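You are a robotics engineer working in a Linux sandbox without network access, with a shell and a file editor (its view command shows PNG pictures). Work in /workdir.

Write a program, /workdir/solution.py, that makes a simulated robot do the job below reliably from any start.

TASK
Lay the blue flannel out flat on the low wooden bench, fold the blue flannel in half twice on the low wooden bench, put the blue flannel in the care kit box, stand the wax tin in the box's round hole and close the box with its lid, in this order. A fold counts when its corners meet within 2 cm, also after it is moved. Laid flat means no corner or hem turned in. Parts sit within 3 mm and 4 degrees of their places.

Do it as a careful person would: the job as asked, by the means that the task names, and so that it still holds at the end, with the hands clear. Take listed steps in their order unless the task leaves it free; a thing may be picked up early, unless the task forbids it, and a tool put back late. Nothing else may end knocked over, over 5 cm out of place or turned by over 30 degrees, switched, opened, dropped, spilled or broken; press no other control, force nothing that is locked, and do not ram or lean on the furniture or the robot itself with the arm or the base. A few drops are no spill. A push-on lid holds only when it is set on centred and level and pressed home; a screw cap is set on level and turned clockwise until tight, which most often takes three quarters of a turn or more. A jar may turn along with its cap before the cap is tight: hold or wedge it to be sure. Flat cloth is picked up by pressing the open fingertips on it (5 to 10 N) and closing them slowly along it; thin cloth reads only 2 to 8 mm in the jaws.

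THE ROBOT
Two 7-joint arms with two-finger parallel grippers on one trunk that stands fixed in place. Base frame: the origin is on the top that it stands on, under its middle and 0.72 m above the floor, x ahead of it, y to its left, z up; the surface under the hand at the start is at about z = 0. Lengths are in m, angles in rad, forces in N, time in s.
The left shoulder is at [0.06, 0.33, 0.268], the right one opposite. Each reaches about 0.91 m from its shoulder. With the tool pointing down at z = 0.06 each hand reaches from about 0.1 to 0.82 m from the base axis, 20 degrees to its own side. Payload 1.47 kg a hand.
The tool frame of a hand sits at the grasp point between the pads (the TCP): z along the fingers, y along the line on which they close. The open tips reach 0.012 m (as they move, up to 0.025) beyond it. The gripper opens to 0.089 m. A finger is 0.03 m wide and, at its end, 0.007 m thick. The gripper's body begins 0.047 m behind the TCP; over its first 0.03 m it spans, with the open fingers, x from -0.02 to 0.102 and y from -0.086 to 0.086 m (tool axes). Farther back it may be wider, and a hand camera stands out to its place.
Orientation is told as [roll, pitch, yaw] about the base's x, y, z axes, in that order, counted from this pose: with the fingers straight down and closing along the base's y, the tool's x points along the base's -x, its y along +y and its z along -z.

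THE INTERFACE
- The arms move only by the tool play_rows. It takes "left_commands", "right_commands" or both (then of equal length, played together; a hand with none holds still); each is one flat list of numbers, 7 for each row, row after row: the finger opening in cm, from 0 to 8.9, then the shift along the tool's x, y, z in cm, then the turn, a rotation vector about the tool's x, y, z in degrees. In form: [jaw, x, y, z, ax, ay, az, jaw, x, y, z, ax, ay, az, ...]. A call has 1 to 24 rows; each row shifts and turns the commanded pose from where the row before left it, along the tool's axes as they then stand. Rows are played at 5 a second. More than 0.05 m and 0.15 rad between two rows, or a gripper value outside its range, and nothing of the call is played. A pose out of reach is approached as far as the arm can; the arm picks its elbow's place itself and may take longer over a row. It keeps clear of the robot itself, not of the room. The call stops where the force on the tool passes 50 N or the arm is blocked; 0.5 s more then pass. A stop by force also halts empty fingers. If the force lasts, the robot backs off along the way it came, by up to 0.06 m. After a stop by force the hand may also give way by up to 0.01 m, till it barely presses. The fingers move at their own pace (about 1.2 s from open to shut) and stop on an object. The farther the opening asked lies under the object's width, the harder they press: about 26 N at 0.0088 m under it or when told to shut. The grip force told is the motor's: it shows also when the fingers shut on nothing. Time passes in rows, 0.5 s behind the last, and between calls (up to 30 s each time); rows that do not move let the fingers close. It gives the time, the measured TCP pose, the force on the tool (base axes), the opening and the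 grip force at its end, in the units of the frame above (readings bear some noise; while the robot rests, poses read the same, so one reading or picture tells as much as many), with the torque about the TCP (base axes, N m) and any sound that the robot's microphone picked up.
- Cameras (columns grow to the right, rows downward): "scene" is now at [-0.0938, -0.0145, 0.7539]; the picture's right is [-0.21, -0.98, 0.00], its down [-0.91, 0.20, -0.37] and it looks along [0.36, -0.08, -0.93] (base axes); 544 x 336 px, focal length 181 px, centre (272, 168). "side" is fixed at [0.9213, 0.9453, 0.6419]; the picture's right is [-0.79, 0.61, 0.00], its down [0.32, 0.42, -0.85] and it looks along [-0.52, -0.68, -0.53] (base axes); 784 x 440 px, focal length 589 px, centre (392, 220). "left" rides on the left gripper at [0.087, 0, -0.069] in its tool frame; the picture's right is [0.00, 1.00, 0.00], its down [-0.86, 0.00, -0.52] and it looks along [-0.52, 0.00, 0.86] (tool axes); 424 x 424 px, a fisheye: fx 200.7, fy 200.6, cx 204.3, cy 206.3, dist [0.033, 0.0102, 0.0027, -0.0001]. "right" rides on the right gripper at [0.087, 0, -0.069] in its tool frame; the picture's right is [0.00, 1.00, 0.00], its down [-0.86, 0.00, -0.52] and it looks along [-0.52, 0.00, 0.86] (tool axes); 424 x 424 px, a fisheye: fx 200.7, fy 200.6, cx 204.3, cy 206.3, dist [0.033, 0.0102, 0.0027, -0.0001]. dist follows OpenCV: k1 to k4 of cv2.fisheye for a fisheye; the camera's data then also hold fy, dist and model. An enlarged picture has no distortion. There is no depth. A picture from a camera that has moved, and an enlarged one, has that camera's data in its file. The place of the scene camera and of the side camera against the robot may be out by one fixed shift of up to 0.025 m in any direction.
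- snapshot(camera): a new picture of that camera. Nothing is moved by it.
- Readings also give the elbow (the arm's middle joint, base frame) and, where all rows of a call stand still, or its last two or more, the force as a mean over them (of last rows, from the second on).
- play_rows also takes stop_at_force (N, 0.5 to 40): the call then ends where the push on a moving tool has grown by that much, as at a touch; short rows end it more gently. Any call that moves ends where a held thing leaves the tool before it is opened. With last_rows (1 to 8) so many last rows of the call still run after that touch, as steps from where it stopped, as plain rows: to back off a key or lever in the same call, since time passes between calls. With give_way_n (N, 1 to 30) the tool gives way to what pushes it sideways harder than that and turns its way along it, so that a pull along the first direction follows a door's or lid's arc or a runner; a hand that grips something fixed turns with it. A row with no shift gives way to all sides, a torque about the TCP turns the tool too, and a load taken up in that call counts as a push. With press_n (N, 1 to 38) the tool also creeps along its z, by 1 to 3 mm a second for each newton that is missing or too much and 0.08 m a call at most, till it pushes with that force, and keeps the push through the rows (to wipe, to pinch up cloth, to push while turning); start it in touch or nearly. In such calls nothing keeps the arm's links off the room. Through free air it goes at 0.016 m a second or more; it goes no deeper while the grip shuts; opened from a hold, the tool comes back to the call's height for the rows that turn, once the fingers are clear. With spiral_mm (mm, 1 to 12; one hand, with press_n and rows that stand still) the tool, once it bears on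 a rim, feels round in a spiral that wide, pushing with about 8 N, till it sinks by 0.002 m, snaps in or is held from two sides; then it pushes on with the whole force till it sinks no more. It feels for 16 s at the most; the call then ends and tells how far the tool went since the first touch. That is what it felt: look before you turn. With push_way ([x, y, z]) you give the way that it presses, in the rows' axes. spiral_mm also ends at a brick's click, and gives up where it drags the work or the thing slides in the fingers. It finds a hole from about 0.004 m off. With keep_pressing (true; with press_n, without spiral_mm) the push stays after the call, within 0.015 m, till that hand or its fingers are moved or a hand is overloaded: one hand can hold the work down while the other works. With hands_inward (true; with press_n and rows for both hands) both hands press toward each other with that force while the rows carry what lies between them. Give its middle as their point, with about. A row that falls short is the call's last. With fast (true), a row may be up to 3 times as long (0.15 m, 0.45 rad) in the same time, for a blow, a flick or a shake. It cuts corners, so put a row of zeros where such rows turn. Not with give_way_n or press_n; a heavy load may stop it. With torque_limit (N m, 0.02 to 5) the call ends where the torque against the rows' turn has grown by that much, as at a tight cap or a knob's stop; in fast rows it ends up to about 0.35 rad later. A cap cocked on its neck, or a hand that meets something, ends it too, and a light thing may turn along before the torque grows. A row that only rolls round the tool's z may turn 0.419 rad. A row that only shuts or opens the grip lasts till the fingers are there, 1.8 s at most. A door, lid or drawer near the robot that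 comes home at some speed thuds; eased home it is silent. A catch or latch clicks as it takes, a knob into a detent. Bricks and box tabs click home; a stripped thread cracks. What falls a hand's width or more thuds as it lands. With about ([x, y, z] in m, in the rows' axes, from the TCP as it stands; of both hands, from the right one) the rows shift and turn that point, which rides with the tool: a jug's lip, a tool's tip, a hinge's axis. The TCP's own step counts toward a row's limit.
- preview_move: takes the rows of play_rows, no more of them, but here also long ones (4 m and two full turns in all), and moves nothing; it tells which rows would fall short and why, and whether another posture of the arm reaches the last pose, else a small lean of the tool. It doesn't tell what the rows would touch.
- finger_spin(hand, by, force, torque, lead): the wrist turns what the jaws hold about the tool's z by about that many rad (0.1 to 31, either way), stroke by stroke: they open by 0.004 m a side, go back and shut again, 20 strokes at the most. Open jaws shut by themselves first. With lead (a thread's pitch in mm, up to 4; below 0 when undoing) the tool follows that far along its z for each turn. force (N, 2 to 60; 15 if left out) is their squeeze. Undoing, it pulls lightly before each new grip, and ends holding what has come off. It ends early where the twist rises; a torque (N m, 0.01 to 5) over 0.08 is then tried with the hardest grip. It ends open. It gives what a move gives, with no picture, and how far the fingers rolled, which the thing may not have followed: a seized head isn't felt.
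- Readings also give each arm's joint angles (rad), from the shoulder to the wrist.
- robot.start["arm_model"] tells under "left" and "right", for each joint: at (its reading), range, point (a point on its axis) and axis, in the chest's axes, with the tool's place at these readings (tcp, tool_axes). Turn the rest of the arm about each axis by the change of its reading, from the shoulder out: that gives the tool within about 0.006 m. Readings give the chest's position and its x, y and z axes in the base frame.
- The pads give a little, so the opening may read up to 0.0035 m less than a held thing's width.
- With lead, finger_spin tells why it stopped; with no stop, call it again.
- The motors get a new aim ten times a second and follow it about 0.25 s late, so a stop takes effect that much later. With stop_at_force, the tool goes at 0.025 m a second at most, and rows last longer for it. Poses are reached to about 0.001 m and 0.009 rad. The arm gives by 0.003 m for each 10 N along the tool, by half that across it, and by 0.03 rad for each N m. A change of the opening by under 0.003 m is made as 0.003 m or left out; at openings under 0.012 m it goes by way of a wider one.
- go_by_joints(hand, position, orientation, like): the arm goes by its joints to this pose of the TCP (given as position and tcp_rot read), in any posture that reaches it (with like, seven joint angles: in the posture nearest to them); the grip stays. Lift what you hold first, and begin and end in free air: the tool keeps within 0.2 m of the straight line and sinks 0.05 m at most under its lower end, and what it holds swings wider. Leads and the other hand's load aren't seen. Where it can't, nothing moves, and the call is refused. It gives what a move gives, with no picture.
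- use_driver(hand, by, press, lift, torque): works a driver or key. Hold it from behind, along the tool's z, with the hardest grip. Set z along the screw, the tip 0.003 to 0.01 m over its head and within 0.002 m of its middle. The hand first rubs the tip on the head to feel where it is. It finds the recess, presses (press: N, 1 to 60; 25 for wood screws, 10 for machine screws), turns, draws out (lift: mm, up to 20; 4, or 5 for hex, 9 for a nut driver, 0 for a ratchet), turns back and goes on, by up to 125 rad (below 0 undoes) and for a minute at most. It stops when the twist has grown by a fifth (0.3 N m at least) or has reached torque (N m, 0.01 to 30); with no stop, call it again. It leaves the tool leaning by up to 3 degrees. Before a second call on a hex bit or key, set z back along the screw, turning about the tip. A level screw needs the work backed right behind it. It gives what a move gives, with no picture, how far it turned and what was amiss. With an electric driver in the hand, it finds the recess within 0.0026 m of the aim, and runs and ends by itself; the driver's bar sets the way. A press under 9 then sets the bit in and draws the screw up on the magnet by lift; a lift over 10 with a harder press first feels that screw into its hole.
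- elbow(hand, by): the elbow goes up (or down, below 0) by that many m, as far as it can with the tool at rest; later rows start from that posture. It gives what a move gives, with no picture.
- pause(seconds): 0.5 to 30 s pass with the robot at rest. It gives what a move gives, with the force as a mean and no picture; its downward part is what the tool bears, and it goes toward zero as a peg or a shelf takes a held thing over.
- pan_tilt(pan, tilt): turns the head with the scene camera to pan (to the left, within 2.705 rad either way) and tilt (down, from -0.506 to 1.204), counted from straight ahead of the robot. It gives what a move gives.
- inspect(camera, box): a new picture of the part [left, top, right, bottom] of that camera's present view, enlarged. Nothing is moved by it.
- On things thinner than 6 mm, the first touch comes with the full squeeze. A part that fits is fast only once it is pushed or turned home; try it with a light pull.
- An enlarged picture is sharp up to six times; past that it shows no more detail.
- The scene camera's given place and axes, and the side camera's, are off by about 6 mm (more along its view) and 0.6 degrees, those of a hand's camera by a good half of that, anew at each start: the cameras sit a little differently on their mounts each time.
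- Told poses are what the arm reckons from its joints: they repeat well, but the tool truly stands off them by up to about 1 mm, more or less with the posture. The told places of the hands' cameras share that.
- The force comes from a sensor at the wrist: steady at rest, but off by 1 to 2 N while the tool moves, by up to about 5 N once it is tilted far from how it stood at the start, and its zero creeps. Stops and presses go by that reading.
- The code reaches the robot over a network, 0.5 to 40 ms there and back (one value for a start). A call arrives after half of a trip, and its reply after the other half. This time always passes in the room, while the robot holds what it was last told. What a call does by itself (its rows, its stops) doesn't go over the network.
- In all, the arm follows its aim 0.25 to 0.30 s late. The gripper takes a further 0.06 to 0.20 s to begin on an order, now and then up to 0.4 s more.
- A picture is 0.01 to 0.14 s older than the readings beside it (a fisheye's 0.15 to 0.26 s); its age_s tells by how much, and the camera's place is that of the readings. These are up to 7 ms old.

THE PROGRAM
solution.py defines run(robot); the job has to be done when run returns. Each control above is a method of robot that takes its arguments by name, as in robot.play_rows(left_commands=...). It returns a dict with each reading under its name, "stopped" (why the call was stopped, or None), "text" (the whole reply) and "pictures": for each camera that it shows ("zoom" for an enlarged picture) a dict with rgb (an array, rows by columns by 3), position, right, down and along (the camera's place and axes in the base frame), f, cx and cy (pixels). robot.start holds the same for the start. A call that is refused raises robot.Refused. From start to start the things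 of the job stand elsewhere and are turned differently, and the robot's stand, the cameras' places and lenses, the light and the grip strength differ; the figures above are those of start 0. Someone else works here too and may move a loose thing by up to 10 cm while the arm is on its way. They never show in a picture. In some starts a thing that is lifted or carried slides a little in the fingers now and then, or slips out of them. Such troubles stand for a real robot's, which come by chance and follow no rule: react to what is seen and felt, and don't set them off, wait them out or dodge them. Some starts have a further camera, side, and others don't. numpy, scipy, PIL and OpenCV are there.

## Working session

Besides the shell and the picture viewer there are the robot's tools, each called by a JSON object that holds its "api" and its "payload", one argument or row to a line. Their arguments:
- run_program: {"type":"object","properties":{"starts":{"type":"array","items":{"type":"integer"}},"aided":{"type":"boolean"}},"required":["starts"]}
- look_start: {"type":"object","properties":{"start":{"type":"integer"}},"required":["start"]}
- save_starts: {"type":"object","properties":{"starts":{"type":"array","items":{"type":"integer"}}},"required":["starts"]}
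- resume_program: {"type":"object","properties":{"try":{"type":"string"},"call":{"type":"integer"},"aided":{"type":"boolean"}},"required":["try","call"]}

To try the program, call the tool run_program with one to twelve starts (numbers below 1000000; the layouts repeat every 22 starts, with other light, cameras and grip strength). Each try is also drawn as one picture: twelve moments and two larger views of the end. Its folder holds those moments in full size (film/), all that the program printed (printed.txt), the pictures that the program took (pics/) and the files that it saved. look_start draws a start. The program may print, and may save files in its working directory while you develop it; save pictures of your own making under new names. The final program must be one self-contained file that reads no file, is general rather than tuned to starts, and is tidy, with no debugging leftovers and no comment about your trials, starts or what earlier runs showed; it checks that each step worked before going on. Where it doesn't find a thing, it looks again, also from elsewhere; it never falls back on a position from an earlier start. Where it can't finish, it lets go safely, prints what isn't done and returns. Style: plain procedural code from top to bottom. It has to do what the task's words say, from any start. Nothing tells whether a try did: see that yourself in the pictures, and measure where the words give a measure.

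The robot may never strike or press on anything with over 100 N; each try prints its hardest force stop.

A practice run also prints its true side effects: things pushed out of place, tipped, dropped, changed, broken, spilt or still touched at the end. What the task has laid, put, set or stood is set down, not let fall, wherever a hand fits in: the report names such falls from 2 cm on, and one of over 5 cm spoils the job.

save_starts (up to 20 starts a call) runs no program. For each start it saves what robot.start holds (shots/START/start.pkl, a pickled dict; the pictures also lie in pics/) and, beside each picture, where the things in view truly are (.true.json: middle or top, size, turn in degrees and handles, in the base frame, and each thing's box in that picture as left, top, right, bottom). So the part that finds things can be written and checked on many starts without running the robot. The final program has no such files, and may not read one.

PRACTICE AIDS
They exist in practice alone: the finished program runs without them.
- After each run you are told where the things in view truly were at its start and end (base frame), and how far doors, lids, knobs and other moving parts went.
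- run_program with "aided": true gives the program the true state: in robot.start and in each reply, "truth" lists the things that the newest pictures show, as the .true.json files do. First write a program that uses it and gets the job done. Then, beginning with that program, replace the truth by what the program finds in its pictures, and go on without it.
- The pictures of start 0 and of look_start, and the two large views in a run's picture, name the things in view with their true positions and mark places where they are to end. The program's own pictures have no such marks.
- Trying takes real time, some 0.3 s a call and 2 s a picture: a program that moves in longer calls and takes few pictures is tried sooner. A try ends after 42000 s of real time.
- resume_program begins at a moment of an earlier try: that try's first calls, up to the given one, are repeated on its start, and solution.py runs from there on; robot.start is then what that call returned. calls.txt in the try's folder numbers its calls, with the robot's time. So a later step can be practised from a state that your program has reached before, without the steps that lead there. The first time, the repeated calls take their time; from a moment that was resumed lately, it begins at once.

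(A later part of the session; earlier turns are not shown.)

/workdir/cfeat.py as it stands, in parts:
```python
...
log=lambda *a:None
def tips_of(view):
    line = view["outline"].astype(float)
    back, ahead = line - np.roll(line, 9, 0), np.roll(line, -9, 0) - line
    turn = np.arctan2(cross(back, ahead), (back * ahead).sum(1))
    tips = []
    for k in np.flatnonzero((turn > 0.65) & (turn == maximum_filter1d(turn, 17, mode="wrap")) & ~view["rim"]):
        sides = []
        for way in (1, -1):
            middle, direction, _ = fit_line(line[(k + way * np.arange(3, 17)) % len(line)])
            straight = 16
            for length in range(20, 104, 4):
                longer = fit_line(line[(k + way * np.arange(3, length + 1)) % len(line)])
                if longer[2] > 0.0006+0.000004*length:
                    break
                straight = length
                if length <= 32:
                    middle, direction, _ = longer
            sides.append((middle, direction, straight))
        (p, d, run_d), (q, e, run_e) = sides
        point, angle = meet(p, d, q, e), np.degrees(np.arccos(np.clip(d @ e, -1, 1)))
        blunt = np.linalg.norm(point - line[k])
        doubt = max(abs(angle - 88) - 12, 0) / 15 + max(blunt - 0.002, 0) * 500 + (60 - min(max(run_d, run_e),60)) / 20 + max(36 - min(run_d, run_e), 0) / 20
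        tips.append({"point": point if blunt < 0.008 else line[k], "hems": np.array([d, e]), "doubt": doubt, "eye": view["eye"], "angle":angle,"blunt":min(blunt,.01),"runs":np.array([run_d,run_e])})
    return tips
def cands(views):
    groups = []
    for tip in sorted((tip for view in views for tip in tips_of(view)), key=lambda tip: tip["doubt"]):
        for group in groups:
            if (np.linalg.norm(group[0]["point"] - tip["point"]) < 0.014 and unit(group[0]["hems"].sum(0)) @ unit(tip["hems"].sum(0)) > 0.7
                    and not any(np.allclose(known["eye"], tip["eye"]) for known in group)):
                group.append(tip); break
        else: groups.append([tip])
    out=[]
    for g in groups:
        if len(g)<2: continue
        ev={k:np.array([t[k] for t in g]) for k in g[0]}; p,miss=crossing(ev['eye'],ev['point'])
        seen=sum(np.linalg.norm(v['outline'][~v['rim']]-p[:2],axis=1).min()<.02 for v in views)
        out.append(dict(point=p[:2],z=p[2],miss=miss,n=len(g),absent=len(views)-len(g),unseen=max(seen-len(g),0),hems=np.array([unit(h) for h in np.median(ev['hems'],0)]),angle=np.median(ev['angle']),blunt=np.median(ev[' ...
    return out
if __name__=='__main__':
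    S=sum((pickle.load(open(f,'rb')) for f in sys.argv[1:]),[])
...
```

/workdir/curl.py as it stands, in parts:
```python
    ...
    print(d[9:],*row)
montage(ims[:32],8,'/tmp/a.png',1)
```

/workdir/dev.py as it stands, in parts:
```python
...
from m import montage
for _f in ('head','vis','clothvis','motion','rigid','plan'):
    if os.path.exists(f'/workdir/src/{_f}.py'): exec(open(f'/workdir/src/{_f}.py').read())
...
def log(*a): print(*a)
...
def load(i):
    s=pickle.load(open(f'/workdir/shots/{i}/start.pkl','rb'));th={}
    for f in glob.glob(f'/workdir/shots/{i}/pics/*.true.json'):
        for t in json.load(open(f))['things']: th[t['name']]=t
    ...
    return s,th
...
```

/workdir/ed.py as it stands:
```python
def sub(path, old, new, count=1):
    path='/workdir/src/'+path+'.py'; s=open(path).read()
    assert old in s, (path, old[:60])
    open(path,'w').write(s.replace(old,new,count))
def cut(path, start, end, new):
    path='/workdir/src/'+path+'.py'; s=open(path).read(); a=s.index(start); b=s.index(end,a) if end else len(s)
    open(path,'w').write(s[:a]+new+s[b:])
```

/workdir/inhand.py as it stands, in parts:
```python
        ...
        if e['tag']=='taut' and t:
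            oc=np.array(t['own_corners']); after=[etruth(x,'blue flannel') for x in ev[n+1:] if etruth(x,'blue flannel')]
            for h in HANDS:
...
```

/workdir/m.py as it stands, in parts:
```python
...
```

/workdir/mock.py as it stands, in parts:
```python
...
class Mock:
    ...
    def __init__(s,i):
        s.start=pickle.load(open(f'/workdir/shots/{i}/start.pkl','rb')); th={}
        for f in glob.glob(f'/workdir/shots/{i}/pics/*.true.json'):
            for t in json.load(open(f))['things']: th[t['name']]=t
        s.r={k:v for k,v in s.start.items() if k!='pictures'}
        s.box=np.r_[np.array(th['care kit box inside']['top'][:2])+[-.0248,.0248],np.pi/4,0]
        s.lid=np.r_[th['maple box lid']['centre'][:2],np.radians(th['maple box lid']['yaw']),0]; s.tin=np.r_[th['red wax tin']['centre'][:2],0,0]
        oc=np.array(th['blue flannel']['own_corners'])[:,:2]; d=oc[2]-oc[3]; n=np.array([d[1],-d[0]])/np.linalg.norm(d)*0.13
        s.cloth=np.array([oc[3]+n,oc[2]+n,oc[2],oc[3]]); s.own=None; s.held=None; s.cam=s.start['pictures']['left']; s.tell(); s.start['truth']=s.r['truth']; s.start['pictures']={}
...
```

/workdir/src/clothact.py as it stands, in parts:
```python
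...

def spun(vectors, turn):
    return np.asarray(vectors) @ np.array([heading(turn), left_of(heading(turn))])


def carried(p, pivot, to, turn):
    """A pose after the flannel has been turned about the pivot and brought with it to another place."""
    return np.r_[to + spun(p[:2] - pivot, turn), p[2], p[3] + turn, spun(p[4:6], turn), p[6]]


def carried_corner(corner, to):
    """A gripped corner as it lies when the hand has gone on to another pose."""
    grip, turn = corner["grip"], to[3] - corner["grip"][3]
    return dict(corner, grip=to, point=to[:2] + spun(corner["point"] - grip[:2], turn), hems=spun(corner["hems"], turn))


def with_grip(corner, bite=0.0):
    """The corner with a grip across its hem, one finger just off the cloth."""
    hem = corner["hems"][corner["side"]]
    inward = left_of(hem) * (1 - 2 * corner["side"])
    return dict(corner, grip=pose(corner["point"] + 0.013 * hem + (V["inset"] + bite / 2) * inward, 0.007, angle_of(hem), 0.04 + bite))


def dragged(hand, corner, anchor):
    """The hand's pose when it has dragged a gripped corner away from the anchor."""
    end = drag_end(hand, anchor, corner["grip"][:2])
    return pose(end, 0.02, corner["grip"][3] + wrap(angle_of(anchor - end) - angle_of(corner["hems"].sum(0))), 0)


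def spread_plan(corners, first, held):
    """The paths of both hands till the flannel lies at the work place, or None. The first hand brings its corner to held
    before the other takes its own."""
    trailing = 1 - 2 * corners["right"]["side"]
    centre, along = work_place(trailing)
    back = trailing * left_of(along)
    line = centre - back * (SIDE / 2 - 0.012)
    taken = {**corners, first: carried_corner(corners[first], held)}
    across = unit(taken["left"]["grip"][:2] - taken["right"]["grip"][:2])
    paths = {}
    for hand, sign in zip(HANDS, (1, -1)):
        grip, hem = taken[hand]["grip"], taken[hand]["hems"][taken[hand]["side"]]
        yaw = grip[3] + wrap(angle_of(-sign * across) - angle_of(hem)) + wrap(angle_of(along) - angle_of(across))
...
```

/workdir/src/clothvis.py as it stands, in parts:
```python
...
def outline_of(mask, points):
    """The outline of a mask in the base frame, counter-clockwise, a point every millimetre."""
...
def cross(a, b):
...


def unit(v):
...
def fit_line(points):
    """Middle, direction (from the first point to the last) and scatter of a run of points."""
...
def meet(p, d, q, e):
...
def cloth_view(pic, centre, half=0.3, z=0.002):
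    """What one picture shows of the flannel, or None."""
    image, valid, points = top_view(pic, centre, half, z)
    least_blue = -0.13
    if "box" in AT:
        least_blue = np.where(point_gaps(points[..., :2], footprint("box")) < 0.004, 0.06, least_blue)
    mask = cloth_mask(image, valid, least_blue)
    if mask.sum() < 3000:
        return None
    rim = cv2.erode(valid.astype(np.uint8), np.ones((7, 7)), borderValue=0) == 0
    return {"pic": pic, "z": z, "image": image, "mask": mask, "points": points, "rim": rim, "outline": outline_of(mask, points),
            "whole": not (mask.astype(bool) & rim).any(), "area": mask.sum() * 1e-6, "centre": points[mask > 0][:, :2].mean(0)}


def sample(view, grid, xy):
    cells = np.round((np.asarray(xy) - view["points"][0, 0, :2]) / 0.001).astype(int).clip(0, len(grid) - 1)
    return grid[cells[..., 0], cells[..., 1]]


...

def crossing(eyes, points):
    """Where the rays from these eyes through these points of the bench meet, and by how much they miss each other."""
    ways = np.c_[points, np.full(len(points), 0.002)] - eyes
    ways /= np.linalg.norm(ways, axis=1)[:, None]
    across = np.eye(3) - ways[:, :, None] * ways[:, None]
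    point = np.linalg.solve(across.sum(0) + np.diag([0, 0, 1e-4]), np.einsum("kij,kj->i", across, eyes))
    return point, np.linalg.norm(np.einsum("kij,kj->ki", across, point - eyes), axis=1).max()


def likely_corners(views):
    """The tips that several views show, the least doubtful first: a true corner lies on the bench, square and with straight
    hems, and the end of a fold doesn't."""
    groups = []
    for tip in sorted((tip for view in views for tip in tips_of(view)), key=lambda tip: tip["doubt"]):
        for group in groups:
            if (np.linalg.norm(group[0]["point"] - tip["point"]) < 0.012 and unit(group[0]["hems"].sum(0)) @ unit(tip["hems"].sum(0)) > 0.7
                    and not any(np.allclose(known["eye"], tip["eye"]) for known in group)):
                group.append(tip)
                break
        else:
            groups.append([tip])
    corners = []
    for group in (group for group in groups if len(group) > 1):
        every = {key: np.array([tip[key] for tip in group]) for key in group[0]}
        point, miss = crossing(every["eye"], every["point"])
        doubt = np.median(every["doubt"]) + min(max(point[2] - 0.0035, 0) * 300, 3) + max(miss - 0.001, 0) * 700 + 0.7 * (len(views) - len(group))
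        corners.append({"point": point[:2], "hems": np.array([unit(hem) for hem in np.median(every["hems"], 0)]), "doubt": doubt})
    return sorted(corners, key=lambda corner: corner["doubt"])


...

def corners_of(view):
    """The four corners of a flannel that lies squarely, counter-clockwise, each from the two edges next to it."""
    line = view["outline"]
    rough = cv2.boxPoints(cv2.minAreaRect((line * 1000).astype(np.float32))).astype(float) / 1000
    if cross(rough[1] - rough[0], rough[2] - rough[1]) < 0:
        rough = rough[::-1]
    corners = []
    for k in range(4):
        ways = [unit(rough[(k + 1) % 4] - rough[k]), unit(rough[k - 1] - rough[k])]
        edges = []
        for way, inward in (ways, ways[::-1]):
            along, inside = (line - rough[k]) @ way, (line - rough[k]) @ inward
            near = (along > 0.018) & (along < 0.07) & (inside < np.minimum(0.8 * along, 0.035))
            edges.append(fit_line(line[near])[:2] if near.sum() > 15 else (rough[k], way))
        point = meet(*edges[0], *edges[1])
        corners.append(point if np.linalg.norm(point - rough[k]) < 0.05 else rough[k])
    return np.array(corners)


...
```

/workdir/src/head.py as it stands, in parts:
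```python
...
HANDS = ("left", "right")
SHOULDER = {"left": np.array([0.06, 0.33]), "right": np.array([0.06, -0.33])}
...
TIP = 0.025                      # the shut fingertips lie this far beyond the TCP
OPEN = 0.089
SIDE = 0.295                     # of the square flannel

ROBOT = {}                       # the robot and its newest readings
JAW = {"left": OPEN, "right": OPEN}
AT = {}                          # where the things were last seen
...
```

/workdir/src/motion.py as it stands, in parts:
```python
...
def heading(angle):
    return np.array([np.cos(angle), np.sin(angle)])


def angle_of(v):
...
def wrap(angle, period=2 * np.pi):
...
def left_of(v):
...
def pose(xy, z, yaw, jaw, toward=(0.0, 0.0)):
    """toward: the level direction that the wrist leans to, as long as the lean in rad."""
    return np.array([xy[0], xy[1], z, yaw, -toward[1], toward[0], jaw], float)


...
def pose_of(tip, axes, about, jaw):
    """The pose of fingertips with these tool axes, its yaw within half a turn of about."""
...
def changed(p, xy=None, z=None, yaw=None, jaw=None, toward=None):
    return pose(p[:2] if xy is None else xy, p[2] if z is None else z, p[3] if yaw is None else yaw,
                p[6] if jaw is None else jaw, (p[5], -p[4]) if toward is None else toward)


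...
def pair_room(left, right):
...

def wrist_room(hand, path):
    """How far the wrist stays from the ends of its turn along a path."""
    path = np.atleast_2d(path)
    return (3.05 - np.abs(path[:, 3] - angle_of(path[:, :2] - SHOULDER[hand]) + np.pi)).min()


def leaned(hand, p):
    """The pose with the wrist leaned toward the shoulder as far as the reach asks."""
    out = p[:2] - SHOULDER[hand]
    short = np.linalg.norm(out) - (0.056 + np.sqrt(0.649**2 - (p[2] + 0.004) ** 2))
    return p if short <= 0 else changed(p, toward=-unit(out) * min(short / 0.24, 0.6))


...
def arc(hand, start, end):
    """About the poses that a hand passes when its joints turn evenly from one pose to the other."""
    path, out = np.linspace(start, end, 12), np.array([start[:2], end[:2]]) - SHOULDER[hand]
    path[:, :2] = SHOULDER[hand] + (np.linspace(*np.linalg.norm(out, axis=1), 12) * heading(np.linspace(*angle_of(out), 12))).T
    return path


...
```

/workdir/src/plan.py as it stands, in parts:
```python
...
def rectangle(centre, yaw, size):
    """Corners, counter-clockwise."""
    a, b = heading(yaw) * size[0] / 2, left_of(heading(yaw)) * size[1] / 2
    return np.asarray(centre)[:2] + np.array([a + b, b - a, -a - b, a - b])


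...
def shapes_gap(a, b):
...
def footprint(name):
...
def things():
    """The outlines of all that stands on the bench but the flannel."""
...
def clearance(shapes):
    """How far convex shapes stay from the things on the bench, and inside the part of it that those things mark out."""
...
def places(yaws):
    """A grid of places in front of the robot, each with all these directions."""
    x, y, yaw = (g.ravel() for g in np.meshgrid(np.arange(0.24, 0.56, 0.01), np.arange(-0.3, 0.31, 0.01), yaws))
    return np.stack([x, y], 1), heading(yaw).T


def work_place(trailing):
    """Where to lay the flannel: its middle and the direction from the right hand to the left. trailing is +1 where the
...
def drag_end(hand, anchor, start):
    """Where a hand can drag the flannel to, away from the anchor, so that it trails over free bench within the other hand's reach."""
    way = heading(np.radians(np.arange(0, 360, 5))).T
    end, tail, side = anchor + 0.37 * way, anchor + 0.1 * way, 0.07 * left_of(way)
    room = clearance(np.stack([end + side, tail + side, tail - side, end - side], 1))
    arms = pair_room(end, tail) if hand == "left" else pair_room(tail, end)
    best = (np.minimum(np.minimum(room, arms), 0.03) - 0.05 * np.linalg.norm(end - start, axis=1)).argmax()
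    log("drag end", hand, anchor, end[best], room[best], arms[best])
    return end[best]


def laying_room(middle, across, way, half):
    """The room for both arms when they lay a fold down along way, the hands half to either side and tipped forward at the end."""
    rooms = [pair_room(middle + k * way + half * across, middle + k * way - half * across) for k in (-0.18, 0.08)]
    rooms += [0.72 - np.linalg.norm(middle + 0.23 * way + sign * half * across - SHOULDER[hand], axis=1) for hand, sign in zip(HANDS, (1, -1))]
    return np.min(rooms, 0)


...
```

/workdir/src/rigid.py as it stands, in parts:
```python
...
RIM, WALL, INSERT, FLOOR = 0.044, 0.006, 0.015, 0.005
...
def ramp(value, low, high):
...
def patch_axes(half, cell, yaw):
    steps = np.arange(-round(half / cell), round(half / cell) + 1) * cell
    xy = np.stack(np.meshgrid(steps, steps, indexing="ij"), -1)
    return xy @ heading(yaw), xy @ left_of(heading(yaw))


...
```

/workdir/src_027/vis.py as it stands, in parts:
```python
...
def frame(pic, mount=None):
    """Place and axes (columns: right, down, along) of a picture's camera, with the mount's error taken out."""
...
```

```bash
cd /workdir && cat > /tmp/q7.py <<'E'
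exec(open('/workdir/dev.py').read())
s,th=load(0); A=s['arm_model']
print(json.dumps(A['left'])[:1100])
def fk(hand,q):
    m=A[hand]; J=m['joints'] if 'joints' in m else m
    R=np.eye(3); t=np.zeros(3)
    for j,a in zip(J,q):
        ax=R@np.array(j['axis']); p=R@np.array(j['point'])+t
        D=Rot.from_rotvec(ax*(a-j['at'])).as_matrix(); R=D@R; t=D@(t-p)+p
    return R@np.array(m['tcp'])+t+[0,0,.268], R@np.array(m['tool_axes']).T
import re
rows=[]
for f in glob.glob('runs/028_start*/moves.txt'):
    for l in open(f):
        a=re.findall(r'\[([^\]]*)\]',l); a=[np.array(x.split(),float) for x in a]
        for h,p,q in(('left',a[0],a[1]),('right',a[2],a[3])):
            tcp,ax=fk(h,q); P=pose_of(tcp+TIP*ax[:,2],ax,p[3],0); rows.append((h,P,q,np.linalg.norm(P[:3]-p[:3])))
print(len(rows),np.median([r[3] for r in rows]))
for hand in HANDS:
    X=[];Y=[]
    for h,P,q,e in rows:
        if h!=hand or np.hypot(*P[4:6])<.15: continue
        toward=np.array([P[5],-P[4]]); out=P[:2]-SHOULDER[h]; sg=1 if h=='left' else -1
        base=P[3]-angle_of(out)+np.pi; side=cross(unit(out),toward)
        X.append([side,side/np.linalg.norm(out),q[2]]);Y.append(sg*q[6]-base)
    X=np.array(X);Y=np.array(Y); k=np.abs(X[:,0])>.1
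    for cols in([0],[1],[0,1],[0,1,2]):
        c=np.linalg.lstsq(X[k][:,cols],Y[k],rcond=None)[0]; print(hand,cols,k.sum(),c,'raw',Y[k].std().round(2),'res',(Y[k]-X[k][:,cols]@c).std().round(3),np.abs(Y[k]-X[k][:,cols]@c).max().round(2))
E
python3 /tmp/q7.py; grep -h "strip\|work place" runs/028_start{0,1,5,11}/log.txt | cut -c1-120 | head -24
```

```text
{"at": [-0.99536, -0.39776, 0.5133, 2.16613, 0.20054, 1.32732, 2.57803], "range": [[-3.05433, 3.05433], [-2.02458, 2.05949], [-3.05433, 3.05433], [-0.05236, 3.15905], [-3.05433, 3.05433], [-1.65806, 3.10669], [-3.05433, 3.05433]], "point": [[0.06, 0.33, 0.0], [0.06, 0.33, 0.0], [-0.0018, 0.2348, 0.2702], [0.0428, 0.2561, 0.2879], [0.3474, 0.4306, 0.2803], [0.3474, 0.4306, 0.2803], [0.4121, 0.4712, 0.1836]], "axis": [[0.0, 0.0, -1.0], [-0.8389, 0.5442, 0.0], [0.2108, 0.325, -0.9219], [-0.4845, 0.8539, 0.1902], [-0.8212, -0.5188, 0.2376], [-0.5348, 0.845, -0.0033], [-0.0049, 0.0009, 1.0]], "slides": [false, false, false, false, false, false, false], "tcp": [0.4128, 0.4711, 0.0338], "tool_axes": [[-1.0, -0.0008, -0.0049], [-0.0008, 1.0, -0.0009], [0.0049, -0.0009, -1.0]]}
[  41.7   141] work place [0.36 0.08] [0.7071 0.7071] room 0.049667435554537495 arms 0.029933126937824267
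[  65.7   392] work place [0.36 0.08] [0.7071 0.7071] room 0.049667435554537495 arms 0.029933126937824267
[ 134.9  1088] strip 1 [0.38 0.04] 108.0 [0.0352 0.0241 0.0218]
[ 134.9  1088] strip -1 [0.41 0.04] 108.0 [0.0204 0.0068 0.0065]
[ 234.8  1996] work place [0.36 0.08] [0.7071 0.7071] room 0.049667435554537495 arms 0.029933126937824267
[ 237.9  2032] work place [0.36 0.08] [0.7071 0.7071] room 0.049667435554537495 arms 0.029933126937824267
[ 243.0  2092] work place [0.36 0.08] [0.7071 0.7071] room 0.049667435554537495 arms 0.029933126937824267
[ 263.1  2184] work place [0.36 0.08] [0.7071 0.7071] room 0.049667435554537495 arms 0.029933126937824267
[ 263.1  2184] work place [0.43 0.01] [0.7071 0.7071] room 0.044569767938005184 arms 0.033788842656814894
[ 301.6  2627] work place [0.43 0.01] [0.7071 0.7071] room 0.044569767938005184 arms 0.033788842656814894
[ 301.6  2627] work place [0.43 0.01] [0.7071 0.7071] room 0.044569767938005184 arms 0.033788842656814894
[ 322.7  2926] work place [0.36 0.08] [0.7071 0.7071] room 0.049667435554537495 arms 0.029933126937824267
[ 322.7  2926] work place [0.36 0.08] [0.7071 0.7071] room 0.049667435554537495 arms 0.029933126937824267
[ 330.4  3014] work place [0.36 0.08] [0.7071 0.7071] room 0.049667435554537495 arms 0.029933126937824267
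[ 330.4  3014] work place [0.36 0.08] [0.7071 0.7071] room 0.049667435554537495 arms 0.029933126937824267
[ 343.7  3183] work place [0.36 0.08] [0.7071 0.7071] room 0.049667435554537495 arms 0.029933126937824267
[ 343.7  3183] work place [0.43 0.01] [0.7071 0.7071] room 0.044569767938005184 arms 0.033788842656814894
[ 401.2  3748] work place [0.36 0.08] [0.7071 0.7071] room 0.049667435554537495 arms 0.029933126937824267
[ 404.9  3787] work place [0.36 0.08] [0.7071 0.7071] room 0.049667435554537495 arms 0.029933126937824267
[ 410.0  3840] work place [0.36 0.08] [0.7071 0.7071] room 0.049667435554537495 arms 0.029933126937824267
[  44.6   154] work place [0.38 0.16] [0.7071 0.7071] room 0.027126690544169274 arms 0.04908354430854234
[  68.1   369] work place [0.38 0.16] [0.7071 0.7071] room 0.027126690544169274 arms 0.04908354430854234
[ 128.4   928] strip 1 [0.42 0.06] 107.0 [0.0022 0.0432 0.0048]
[ 128.4   928] strip -1 [0.44 0.07] 17.0 [-0.0083 -0.0062 -0.0077]Traceback (most recent call last):
  File "/tmp/q7.py", line 17, in <module>
    tcp,ax=fk(h,q); P=pose_of(tcp+TIP*ax[:,2],ax,p[3],0); rows.append((h,P,q,np.linalg.norm(P[:3]-p[:3])))
           ~~^^^^^
  File "/tmp/q7.py", line 8, in fk
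    ax=R@np.array(j['axis']); p=R@np.array(j['point'])+t
                  ~^^^^^^^^
TypeError: string indices must be integers, not 'str'
```

```bash
cd /workdir && sed -i "s/J=m\['joints'\] if 'joints' in m else m/J=[dict(at=a,point=p,axis=x) for a,p,x in zip(m['at'],m['point'],m['axis'])]/; /json.dumps/d" /tmp/q7.py && python3 /tmp/q7.py; python3 - <<'E'
exec(open('/workdir/dev.py').read())
for i in range(0,22,2):
    s,th=load(i); f=lambda n:np.round(th[n]['centre'][:2],2).tolist() if n in th else None
    print(i,'box',f('care kit box'),'lid',f('maple box lid'),th['maple box lid']['yaw'],'tin',f('red wax tin'),'cloth',f('blue flannel'),[(k,np.round(v['centre'][:2],2).tolist(),v['yaw']) for k,v in th.items() if 'bench' in k])
E
```

```text
6464 0.0025660289794600423
left [0] 71 [-1.4663] raw 0.36 res 0.22 0.94
left [1] 71 [-0.5893] raw 0.36 res 0.224 1.07
left [0, 1] 71 [-1.4473 -0.0079] raw 0.36 res 0.22 0.94
left [0, 1, 2] 71 [-1.5078 -0.0005  0.1022] raw 0.36 res 0.208 0.8
right [0] 68 [-1.6942] raw 0.49 res 0.287 0.75
right [1] 68 [-0.7785] raw 0.49 res 0.273 0.82
right [0, 1] 68 [ 0.3595 -0.9375] raw 0.49 res 0.273 0.83
right [0, 1, 2] 68 [ 0.0608 -0.9526 -0.4937] raw 0.49 res 0.26 0.87Traceback (most recent call last):
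  File "<stdin>", line 4, in <module>
KeyError: 'centre'
```

```bash
cd /workdir && cat > lay.py <<'E'
exec(open('/workdir/dev.py').read())
def layout(i):
    s,th=load(i)
    AT['box']=np.r_[np.array(th['care kit box inside']['top'][:2])+[-.0248,.0248],np.pi/4,RIM,0,0]
    AT['lid']=np.r_[th['maple box lid']['centre'][:2],np.radians(th['maple box lid']['yaw']),0,0,0]; AT['tin']=np.r_[th['red wax tin']['centre'][:2],0,0,0,0]
    return s,th
def canvas():
    im=np.full((330,300,3),255,np.uint8); return im
def px(P): P=np.atleast_2d(P); return np.stack([(0.5-P[:,1])*300,(0.95-P[:,0])*300],1).round().astype(np.int32)
def poly(im,P,c): cv2.polylines(im,[px(P)],True,c,1,cv2.LINE_AA)
if __name__=='__main__':
    ims=[]
    for i in range(22):
        s,th=layout(i); im=canvas()
        for t in things(): poly(im,t,(0,0,0))
        poly(im,np.array(th['blue flannel']['own_corners'])[:,:2],(255,0,0))
        b=[v for k,v in th.items() if 'bench' in k]
        if i==0: print(b)
        if b: poly(im,rectangle(b[0].get('centre',b[0].get('top')),np.radians(b[0]['yaw']),b[0]['size']),(0,0,200))
        for tr,col in((1,(0,160,0)),(-1,(0,160,220))):
            c,a=work_place(tr); poly(im,rectangle(c,angle_of(a),(SIDE,SIDE)),col)
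        cv2.putText(im,str(i),(3,16),0,.55,(0,0,0),1); ims.append(im)
    ims+=[canvas()]*2
    cv2.imwrite('/tmp/a.png',np.vstack([np.hstack(ims[k:k+6]) for k in range(0,24,6)]))
E
python3 lay.py | cut -c1-400 | head -12
```

```text
[{'name': 'low wooden bench', 'top': [0.297, 0.099, 0.0], 'size': [1.18, 0.78], 'yaw': 45.0}]
work place [0.45 0.  ] [0.7071 0.7071] room 0.04348484809834954 arms 0.04465808164829865
work place [0.36 0.08] [0.7071 0.7071] room 0.04942980858298386 arms 0.029933126937824267
work place [0.46 0.08] [0.7071 0.7071] room 0.02700405657108828 arms 0.07130241481275146
work place [0.38 0.16] [0.7071 0.7071] room 0.027004056571088245 arms 0.04908354430854234
work place [0.45 0.08] [0.7071 0.7071] room 0.03712088706767058 arms 0.07374842354819355
work place [0.35 0.17] [0.7071 0.7071] room 0.0409823281757728 arms 0.02988878788670865
work place [0.48 0.08] [0.7071 0.7071] room 0.01590768363207415 arms 0.05285155456303192
work place [0.39 0.17] [0.7071 0.7071] room 0.01590768363207419 arms 0.04346334186982348
work place [0.42 0.09] [0.7071 0.7071] room 0.04555687920739626 arms 0.04759989355437466
work place [0.36 0.15] [0.7071 0.7071] room 0.047644178471077755 arms 0.05009974817415269
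work place [0.43 0.05] [0.7071 0.7071] room 0.021564537881566634 arms 0.05203875011202208
```

View /tmp/a.png

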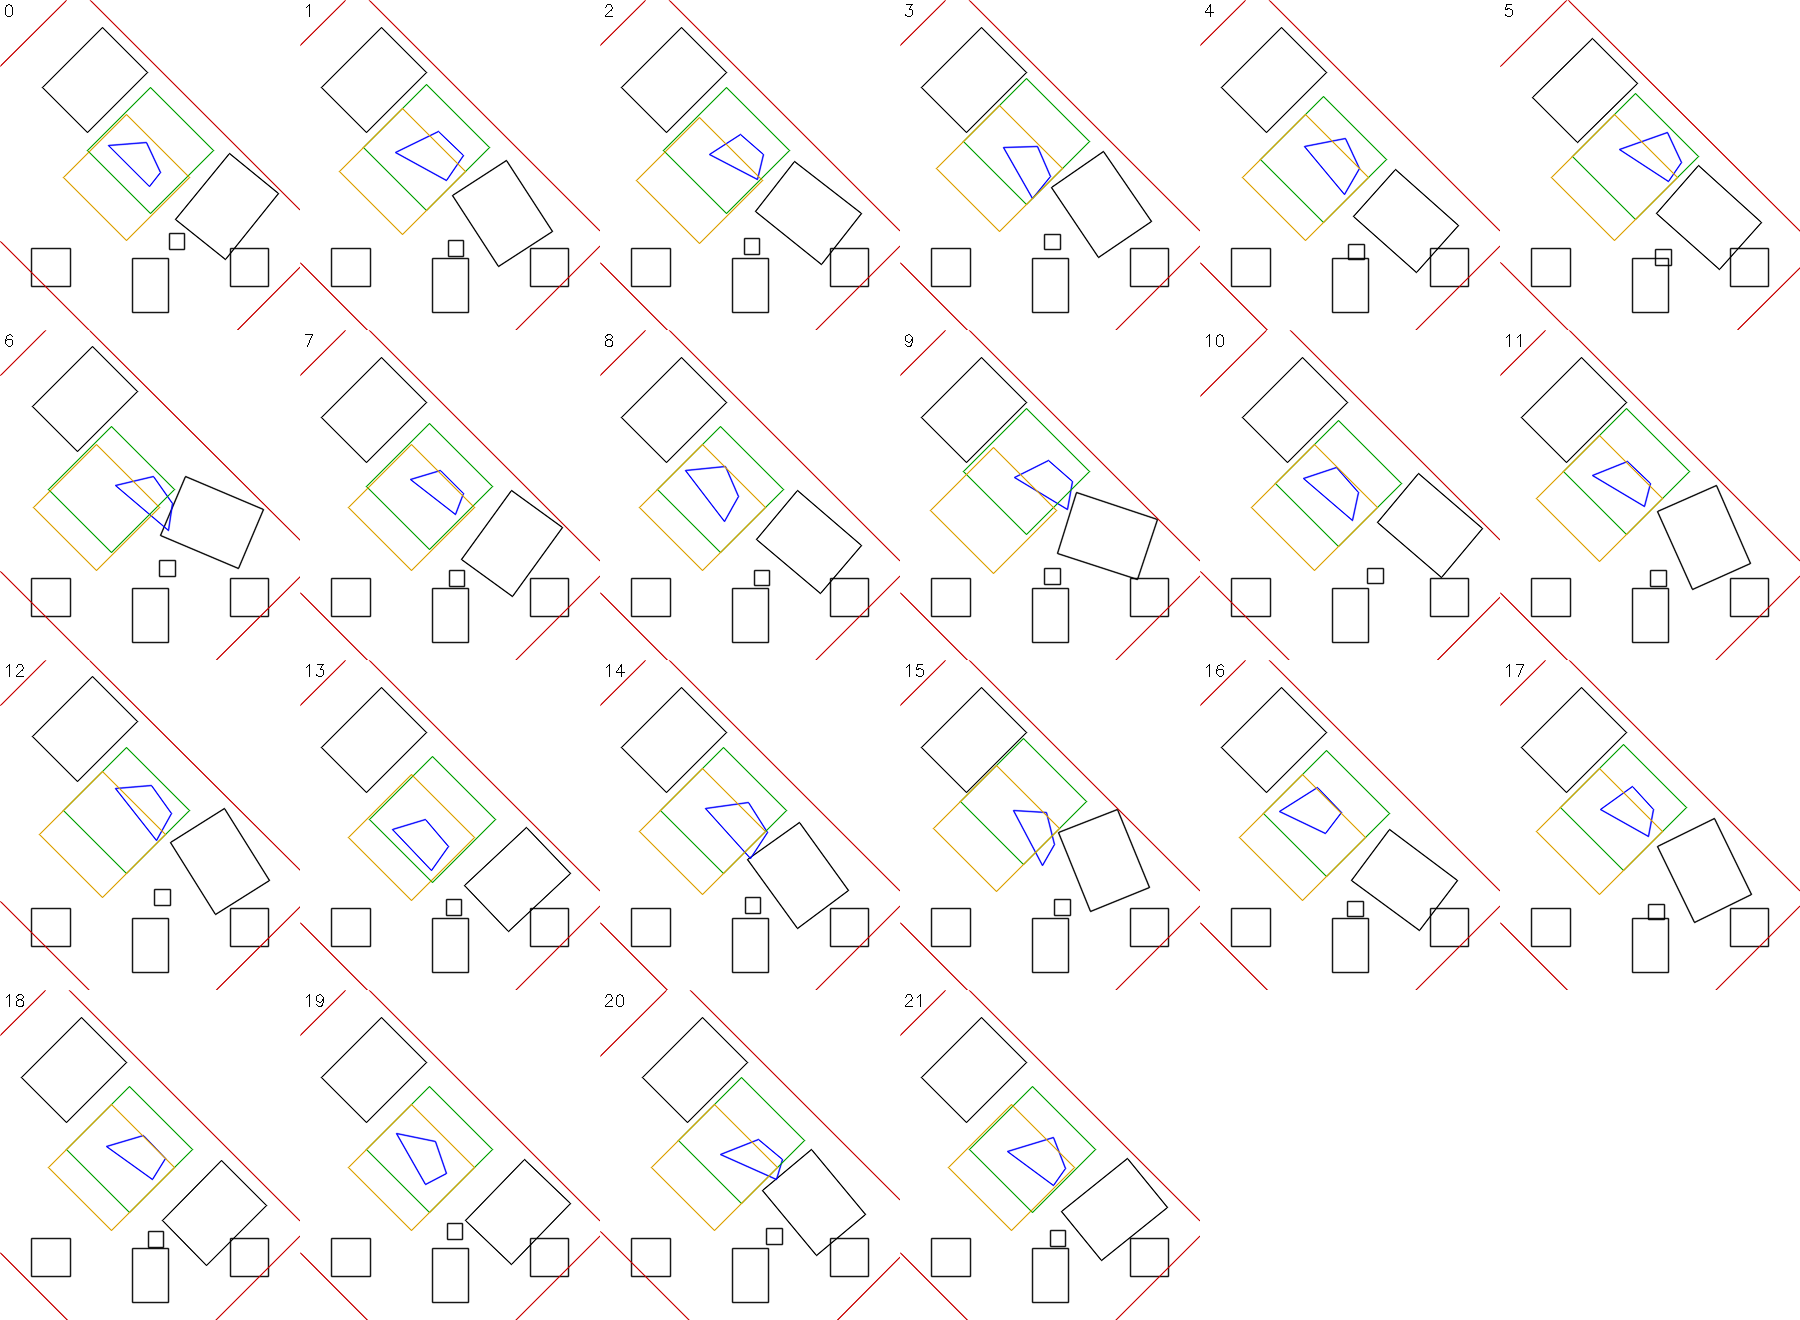

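```bash
cd /workdir && cp -r src src_028 && cat > /tmp/e1.py <<'E'
from ed import *
# ---- vision
sub('clothvis','''    rim = cv2.erode(valid.astype(np.uint8), np.ones((7, 7)), borderValue=0) == 0
    return {"pic": pic, "z": z, "image": image, "mask": mask, "points": points, "rim": rim, "outline": outline_of(mask, points),
            "whole": not (mask.astype(bool) & rim).any(), "area": mask.sum() * 1e-6, "centre": points[mask > 0][:, :2].mean(0)}


def sample(view, grid, xy):
    cells = np.round((np.asarray(xy) - view["points"][0, 0, :2]) / 0.001).astype(int).clip(0, len(grid) - 1)
    return grid[cells[..., 0], cells[..., 1]]
''','''    outline = outline_of(mask, points)
    cells = np.round((outline - points[0, 0, :2]) / 0.001).astype(int).clip(0, len(mask) - 1)
    rim = cv2.erode(valid.astype(np.uint8), np.ones((7, 7)), borderValue=0)[cells[:, 0], cells[:, 1]] == 0
    return {"pic": pic, "eye": frame(pic)[0], "mask": mask, "points": points, "outline": outline, "rim": rim,
            "whole": not rim.any(), "area": mask.sum() * 1e-6, "centre": points[mask > 0][:, :2].mean(0)}
''')
cut('clothvis','def tips_of(view):','def crossing(','''def straight_run(line, k, way):
    """The outline as it leaves its point k one way: a place on it, its direction, and for how many millimetres it is straight."""
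    middle, direction, _ = fit_line(line[(k + way * np.arange(3, 17)) % len(line)])
    for length in range(20, 64, 4):
        longer = fit_line(line[(k + way * np.arange(3, length + 1)) % len(line)])
        if longer[2] > 0.0006 + 4e-6 * length:
            return middle, direction, length - 4
        if length <= 32:
            middle, direction, _ = longer
    return middle, direction, 60


def tips_of(view):
    """The pointed places of the outline, each with the two hems that leave it, counter-clockwise first."""
    line = view["outline"]
    back, ahead = line - np.roll(line, 9, 0), np.roll(line, -9, 0) - line
    turn = np.arctan2(cross(back, ahead), (back * ahead).sum(1))
    tips = []
    for k in np.flatnonzero((turn > 0.65) & (turn == maximum_filter1d(turn, 17, mode="wrap")) & ~view["rim"]):
        (p, d, run_d), (q, e, run_e) = straight_run(line, k, 1), straight_run(line, k, -1)
        point, angle = meet(p, d, q, e), np.degrees(np.arccos(np.clip(d @ e, -1, 1)))
        blunt = np.linalg.norm(point - line[k])
        doubt = max(angle - 95, 0) / 25 + 600 * min(blunt, 0.01) - min(run_d, run_e) / 60
        tips.append({"point": point if blunt < 0.008 else line[k], "hems": np.array([d, e]), "runs": (run_d, run_e), "doubt": doubt, "eye": view["eye"]})
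    return tips


''')
sub('clothvis','tip["point"]) < 0.012 and','tip["point"]) < 0.014 and')
cut('clothvis','        doubt = np.median(every["doubt"])','def corners_of(','''        doubt = np.median(every["doubt"]) + 250 * np.clip(point[2], 0.002, 0.014) + 500 * miss + len(views) - len(group) - 1
        corners.append({"point": point[:2], "hems": np.array([unit(hem) for hem in np.median(every["hems"], 0)]),
                        "runs": np.median(every["runs"], 0), "doubt": doubt})
    return sorted(corners, key=lambda corner: corner["doubt"])


def neighbours(corners, outline):
    """Pairs of corners that one hem may join, the likeliest first; each corner's side tells which of its hems that is."""
    line = gaussian_filter1d(outline, 4.0, axis=0, mode="wrap")
    at = [np.linalg.norm(line - corner["point"], axis=1).argmin() for corner in corners]
    pairs = []
    for (a, start), (b, end) in permutations(zip(corners, at), 2):
        count, chord = (end - start) % len(line), b["point"] - a["point"]
        path = np.vstack([a["point"], np.roll(line, -start, 0)[:count + 1], b["point"]])
        length, apart = np.linalg.norm(np.diff(path, axis=0), axis=1).sum(), np.linalg.norm(chord)
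        straight = ramp(apart, 0.22, 0.27) * ramp(np.abs(cross(unit(chord), path - a["point"])).max(), 0.035, 0.015)
        passed = sum(max(3.5 - corner["doubt"], 0) for corner, k in zip(corners, at) if 15 < (k - start) % len(line) < count - 15)
        misfit = max(length - 0.305, 0) * 60 + max(0.22 - length, 0) * 30 + max(apart - 0.3, 0) * 200
        pairs.append((a["doubt"] + b["doubt"] + misfit + passed - 3 * straight, dict(a, side=0), dict(b, side=1)))
    return sorted(pairs, key=lambda pair: pair[0])


''')
# ---- motion
sub('motion','return np.array([np.cos(angle), np.sin(angle)])','return np.stack([np.cos(angle), np.sin(angle)], -1)')
sub('motion','''    return np.array([xy[0], xy[1], z, yaw, -toward[1], toward[0], jaw], float)
''','''    xy, toward = np.asarray(xy, float), np.asarray(toward)
    return np.stack(np.broadcast_arrays(xy[..., 0], xy[..., 1], z, yaw, -toward[..., 1], toward[..., 0], jaw), -1)


def toward_of(p):
    return -left_of(p[..., 4:6])
''')
sub('motion','(p[5], -p[4]) if toward is None','toward_of(p) if toward is None')
cut('motion','def wrist_room(','def leaned(','''def wrist_turn(hand, p):
    """About how far the last joint is turned from its middle in a pose."""
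    out = p[..., :2] - SHOULDER[hand]
    return p[..., 3] - angle_of(out) + np.pi - 1.6 * cross(out, toward_of(p)) / np.linalg.norm(out, axis=-1)


def wrist_room(hand, path):
    """How far the wrist stays from the ends of its turn along a path."""
    return 3.05 - np.abs(wrist_turn(hand, np.asarray(path))).max()


''')
sub('motion','(np.linspace(*np.linalg.norm(out, axis=1), 12) * heading(np.linspace(*angle_of(out), 12))).T','np.linspace(*np.linalg.norm(out, axis=1), 12)[:, None] * heading(np.linspace(*angle_of(out), 12))')
# ---- plan
sub('plan','np.asarray(centre)[:2] + np.array([a + b, b - a, -a - b, a - b])','np.asarray(centre)[..., None, :2] + np.stack([a + b, b - a, -a - b, a - b], -2)')
sub('plan','heading(yaw).T','heading(yaw)')
sub('plan','heading(np.radians(np.arange(0, 360, 5))).T','heading(np.radians(np.arange(0, 360, 5)))')
cut('plan','def laying_room(',None,'''def spun(vectors, turn):
    vectors = np.asarray(vectors)
    return vectors[..., :1] * heading(turn) + vectors[..., 1:] * left_of(heading(turn))


def arm_room(paths, period):
    """The room for both arms and wrists along paths, given by stop and by choice. The hands may be turned by whole periods."""
    rooms = [pair_room(*(paths[hand][..., :2] + 0.3 * toward_of(paths[hand]) for hand in HANDS)).min(0)]
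    for hand, path in paths.items():
        turns = wrist_turn(hand, path)
        rooms.append(0.12 * (2.85 - np.ptp(turns, axis=0) / 2 - np.abs(wrap((turns.max(0) + turns.min(0)) / 2, period))))
    return np.min(rooms, 0)


def side_by_side(ends, across):
    """The grips for the second fold, at the two long edges of the doubled flannel. The hands turn their cameras away from
    each other and lean outward, so that the pads' outer corners bear on the edges."""
    return {hand: pose(ends[hand] - 0.017 * sign * across, 0.012, angle_of(-sign * across), 0.08, 0.25 * sign * across) for hand, sign in zip(HANDS, (1, -1))}


def second_room(middle, across):
    """The room for the grips of the second fold; across leads from the right hand to the left."""
    grips = side_by_side({"left": middle + SIDE / 4 * across, "right": middle - SIDE / 4 * across}, across)
    return arm_room({hand: grip[None] for hand, grip in grips.items()}, 2 * np.pi)


def before_second(middle, way):
    """How well a first fold that lies here suits the second."""
    return np.minimum(np.maximum(second_room(middle, way), second_room(middle, -way)), 0.04)


def way_into_box():
    """The middle of the felt, and the way to it over the box's near wall."""
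    forward = heading(AT["box"][2])
    return AT["box"][:2] - 0.035 * left_of(forward), forward * np.sign(forward @ AT["box"][:2])


def before_box(middle, way):
    """How well a second fold that lies here suits being drawn into the box by its crease."""
    felt, forward = way_into_box()
    return 0.15 * np.minimum(((felt - 0.17 * forward - middle) * way).sum(-1), 0.08) + 0.015 * way @ forward


def landing_place(grips, landing, outlook):
    """Where to lay a fold down: its middle, the way from there to its crease, and how far the hands turn meanwhile."""
    pivot, across = (grips["left"][:2] + grips["right"][:2]) / 2, grips["left"][:2] - grips["right"][:2]
    turns = angle_of(across) + np.radians(np.arange(-67.5, 68, 7.5))
    middle, way = places(np.r_[turns - np.pi / 2, turns + np.pi / 2])
    turn, length = wrap(angle_of(left_of(way)) - angle_of(across), np.pi), np.linalg.norm(across) + 0.03
    paths = {hand: np.array([np.broadcast_to(grip, (len(turn), 7))] + [
        pose(middle + (CREASE - behind) * way + spun(grip[:2] - pivot, turn), z, grip[3] + turn, 0, spun(toward_of(grip), turn) + tip * way)
        for behind, z, tip in (landing[0], (-0.03, 0.01, landing[-1][2]))]) for hand, grip in grips.items()}
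    rooms = np.array([clearance(rectangle(middle - 0.015 * way, angle_of(way), (0.23, length))),
                      shapes_gap(rectangle(middle + 0.1 * way, angle_of(way), (0.14, length)), footprint("box")),
                      arm_room(paths, 2 * np.pi if grips["left"][4:6].any() else np.pi)])
    best = (np.minimum(rooms.min(0), 0.02) + 0.1 * np.minimum(rooms, 0.06).sum(0) + outlook(middle, way) - 0.003 * np.abs(turn)).argmax()
    log("landing", middle[best], "way %.0f turn %.0f" % (np.degrees(angle_of(way[best])), np.degrees(turn[best])), rooms[:, best], outlook(middle[best], way[best]).round(3))
    return middle[best], way[best], turn[best]
''')
sub('head','SIDE = 0.295                     # of the square flannel\n','SIDE = 0.295                     # of the square flannel\nCREASE = SIDE / 4 - 0.008        # from the middle of a fold to the fingertips that lay its crease down\n')
E
python3 -c "exec(open('/tmp/e1.py').read())" && cat > /tmp/t.py <<'E'
exec(open('/workdir/dev.py').read())
S=pickle.load(open('corners028.pkl','rb')); n=ok=0; out=[]
for i,s in enumerate(S):
    if s['held'] is not None or not s['plain']: continue
    for v in s['close']+s['plain']: v['outline']=v['outline'].astype(float)
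    C=likely_corners(s['close'])
    for c in C:
        d=np.linalg.norm(s['truth'][:,:2]-c['point'],axis=1); c['name']=int(d.argmin()) if d.min()<.011 else -1
    P=neighbours(C,max(s['plain'],key=lambda v:v['area']*(1+v['whole']))['outline'])
    good=lambda a,b:a['name']>=0 and b['name']>=0 and (a['name']-b['name'])%2==1
    if any(good(p[1],p[2]) for p in P): n+=1; ok+=good(*P[0][1:3])
    if s['clock']<60 and P: out.append('%s:%d%d %.1f(%.1f %.1f) %s %s'%(s['run'][14:],P[0][1]['name'],P[0][2]['name'],P[0][0],P[0][1]['doubt'],P[0][2]['doubt'],P[0][1]['runs'],P[0][2]['runs']))
print(ok,n); print('\n'.join(out))
E
python3 /tmp/t.py
```

```text
27 33
:23 1.2(0.6 0.6) [60. 26.] [60. 52.]
:23 1.0(-0.2 1.2) [60. 50.] [60. 28.]
:30 2.5(0.2 0.8) [60. 44.] [60. 28.]
:23 4.1(2.3 1.9) [60. 30.] [60. 18.]
:23 -0.3(-0.3 -0.0) [60. 50.] [60. 56.]
:23 0.4(-0.4 0.8) [60. 52.] [60. 32.]
:2-1 1.9(0.3 1.6) [60. 30.] [60. 60.]
:23 1.5(0.6 0.9) [60. 26.] [60. 56.]
:23 0.2(0.0 0.2) [60. 30.] [60. 60.]
:23 0.2(-0.2 0.4) [38. 32.] [60. 60.]
:30 4.5(0.7 0.8) [60. 42.] [42. 18.]
:23 1.0(0.1 0.9) [60. 34.] [60. 60.]
```

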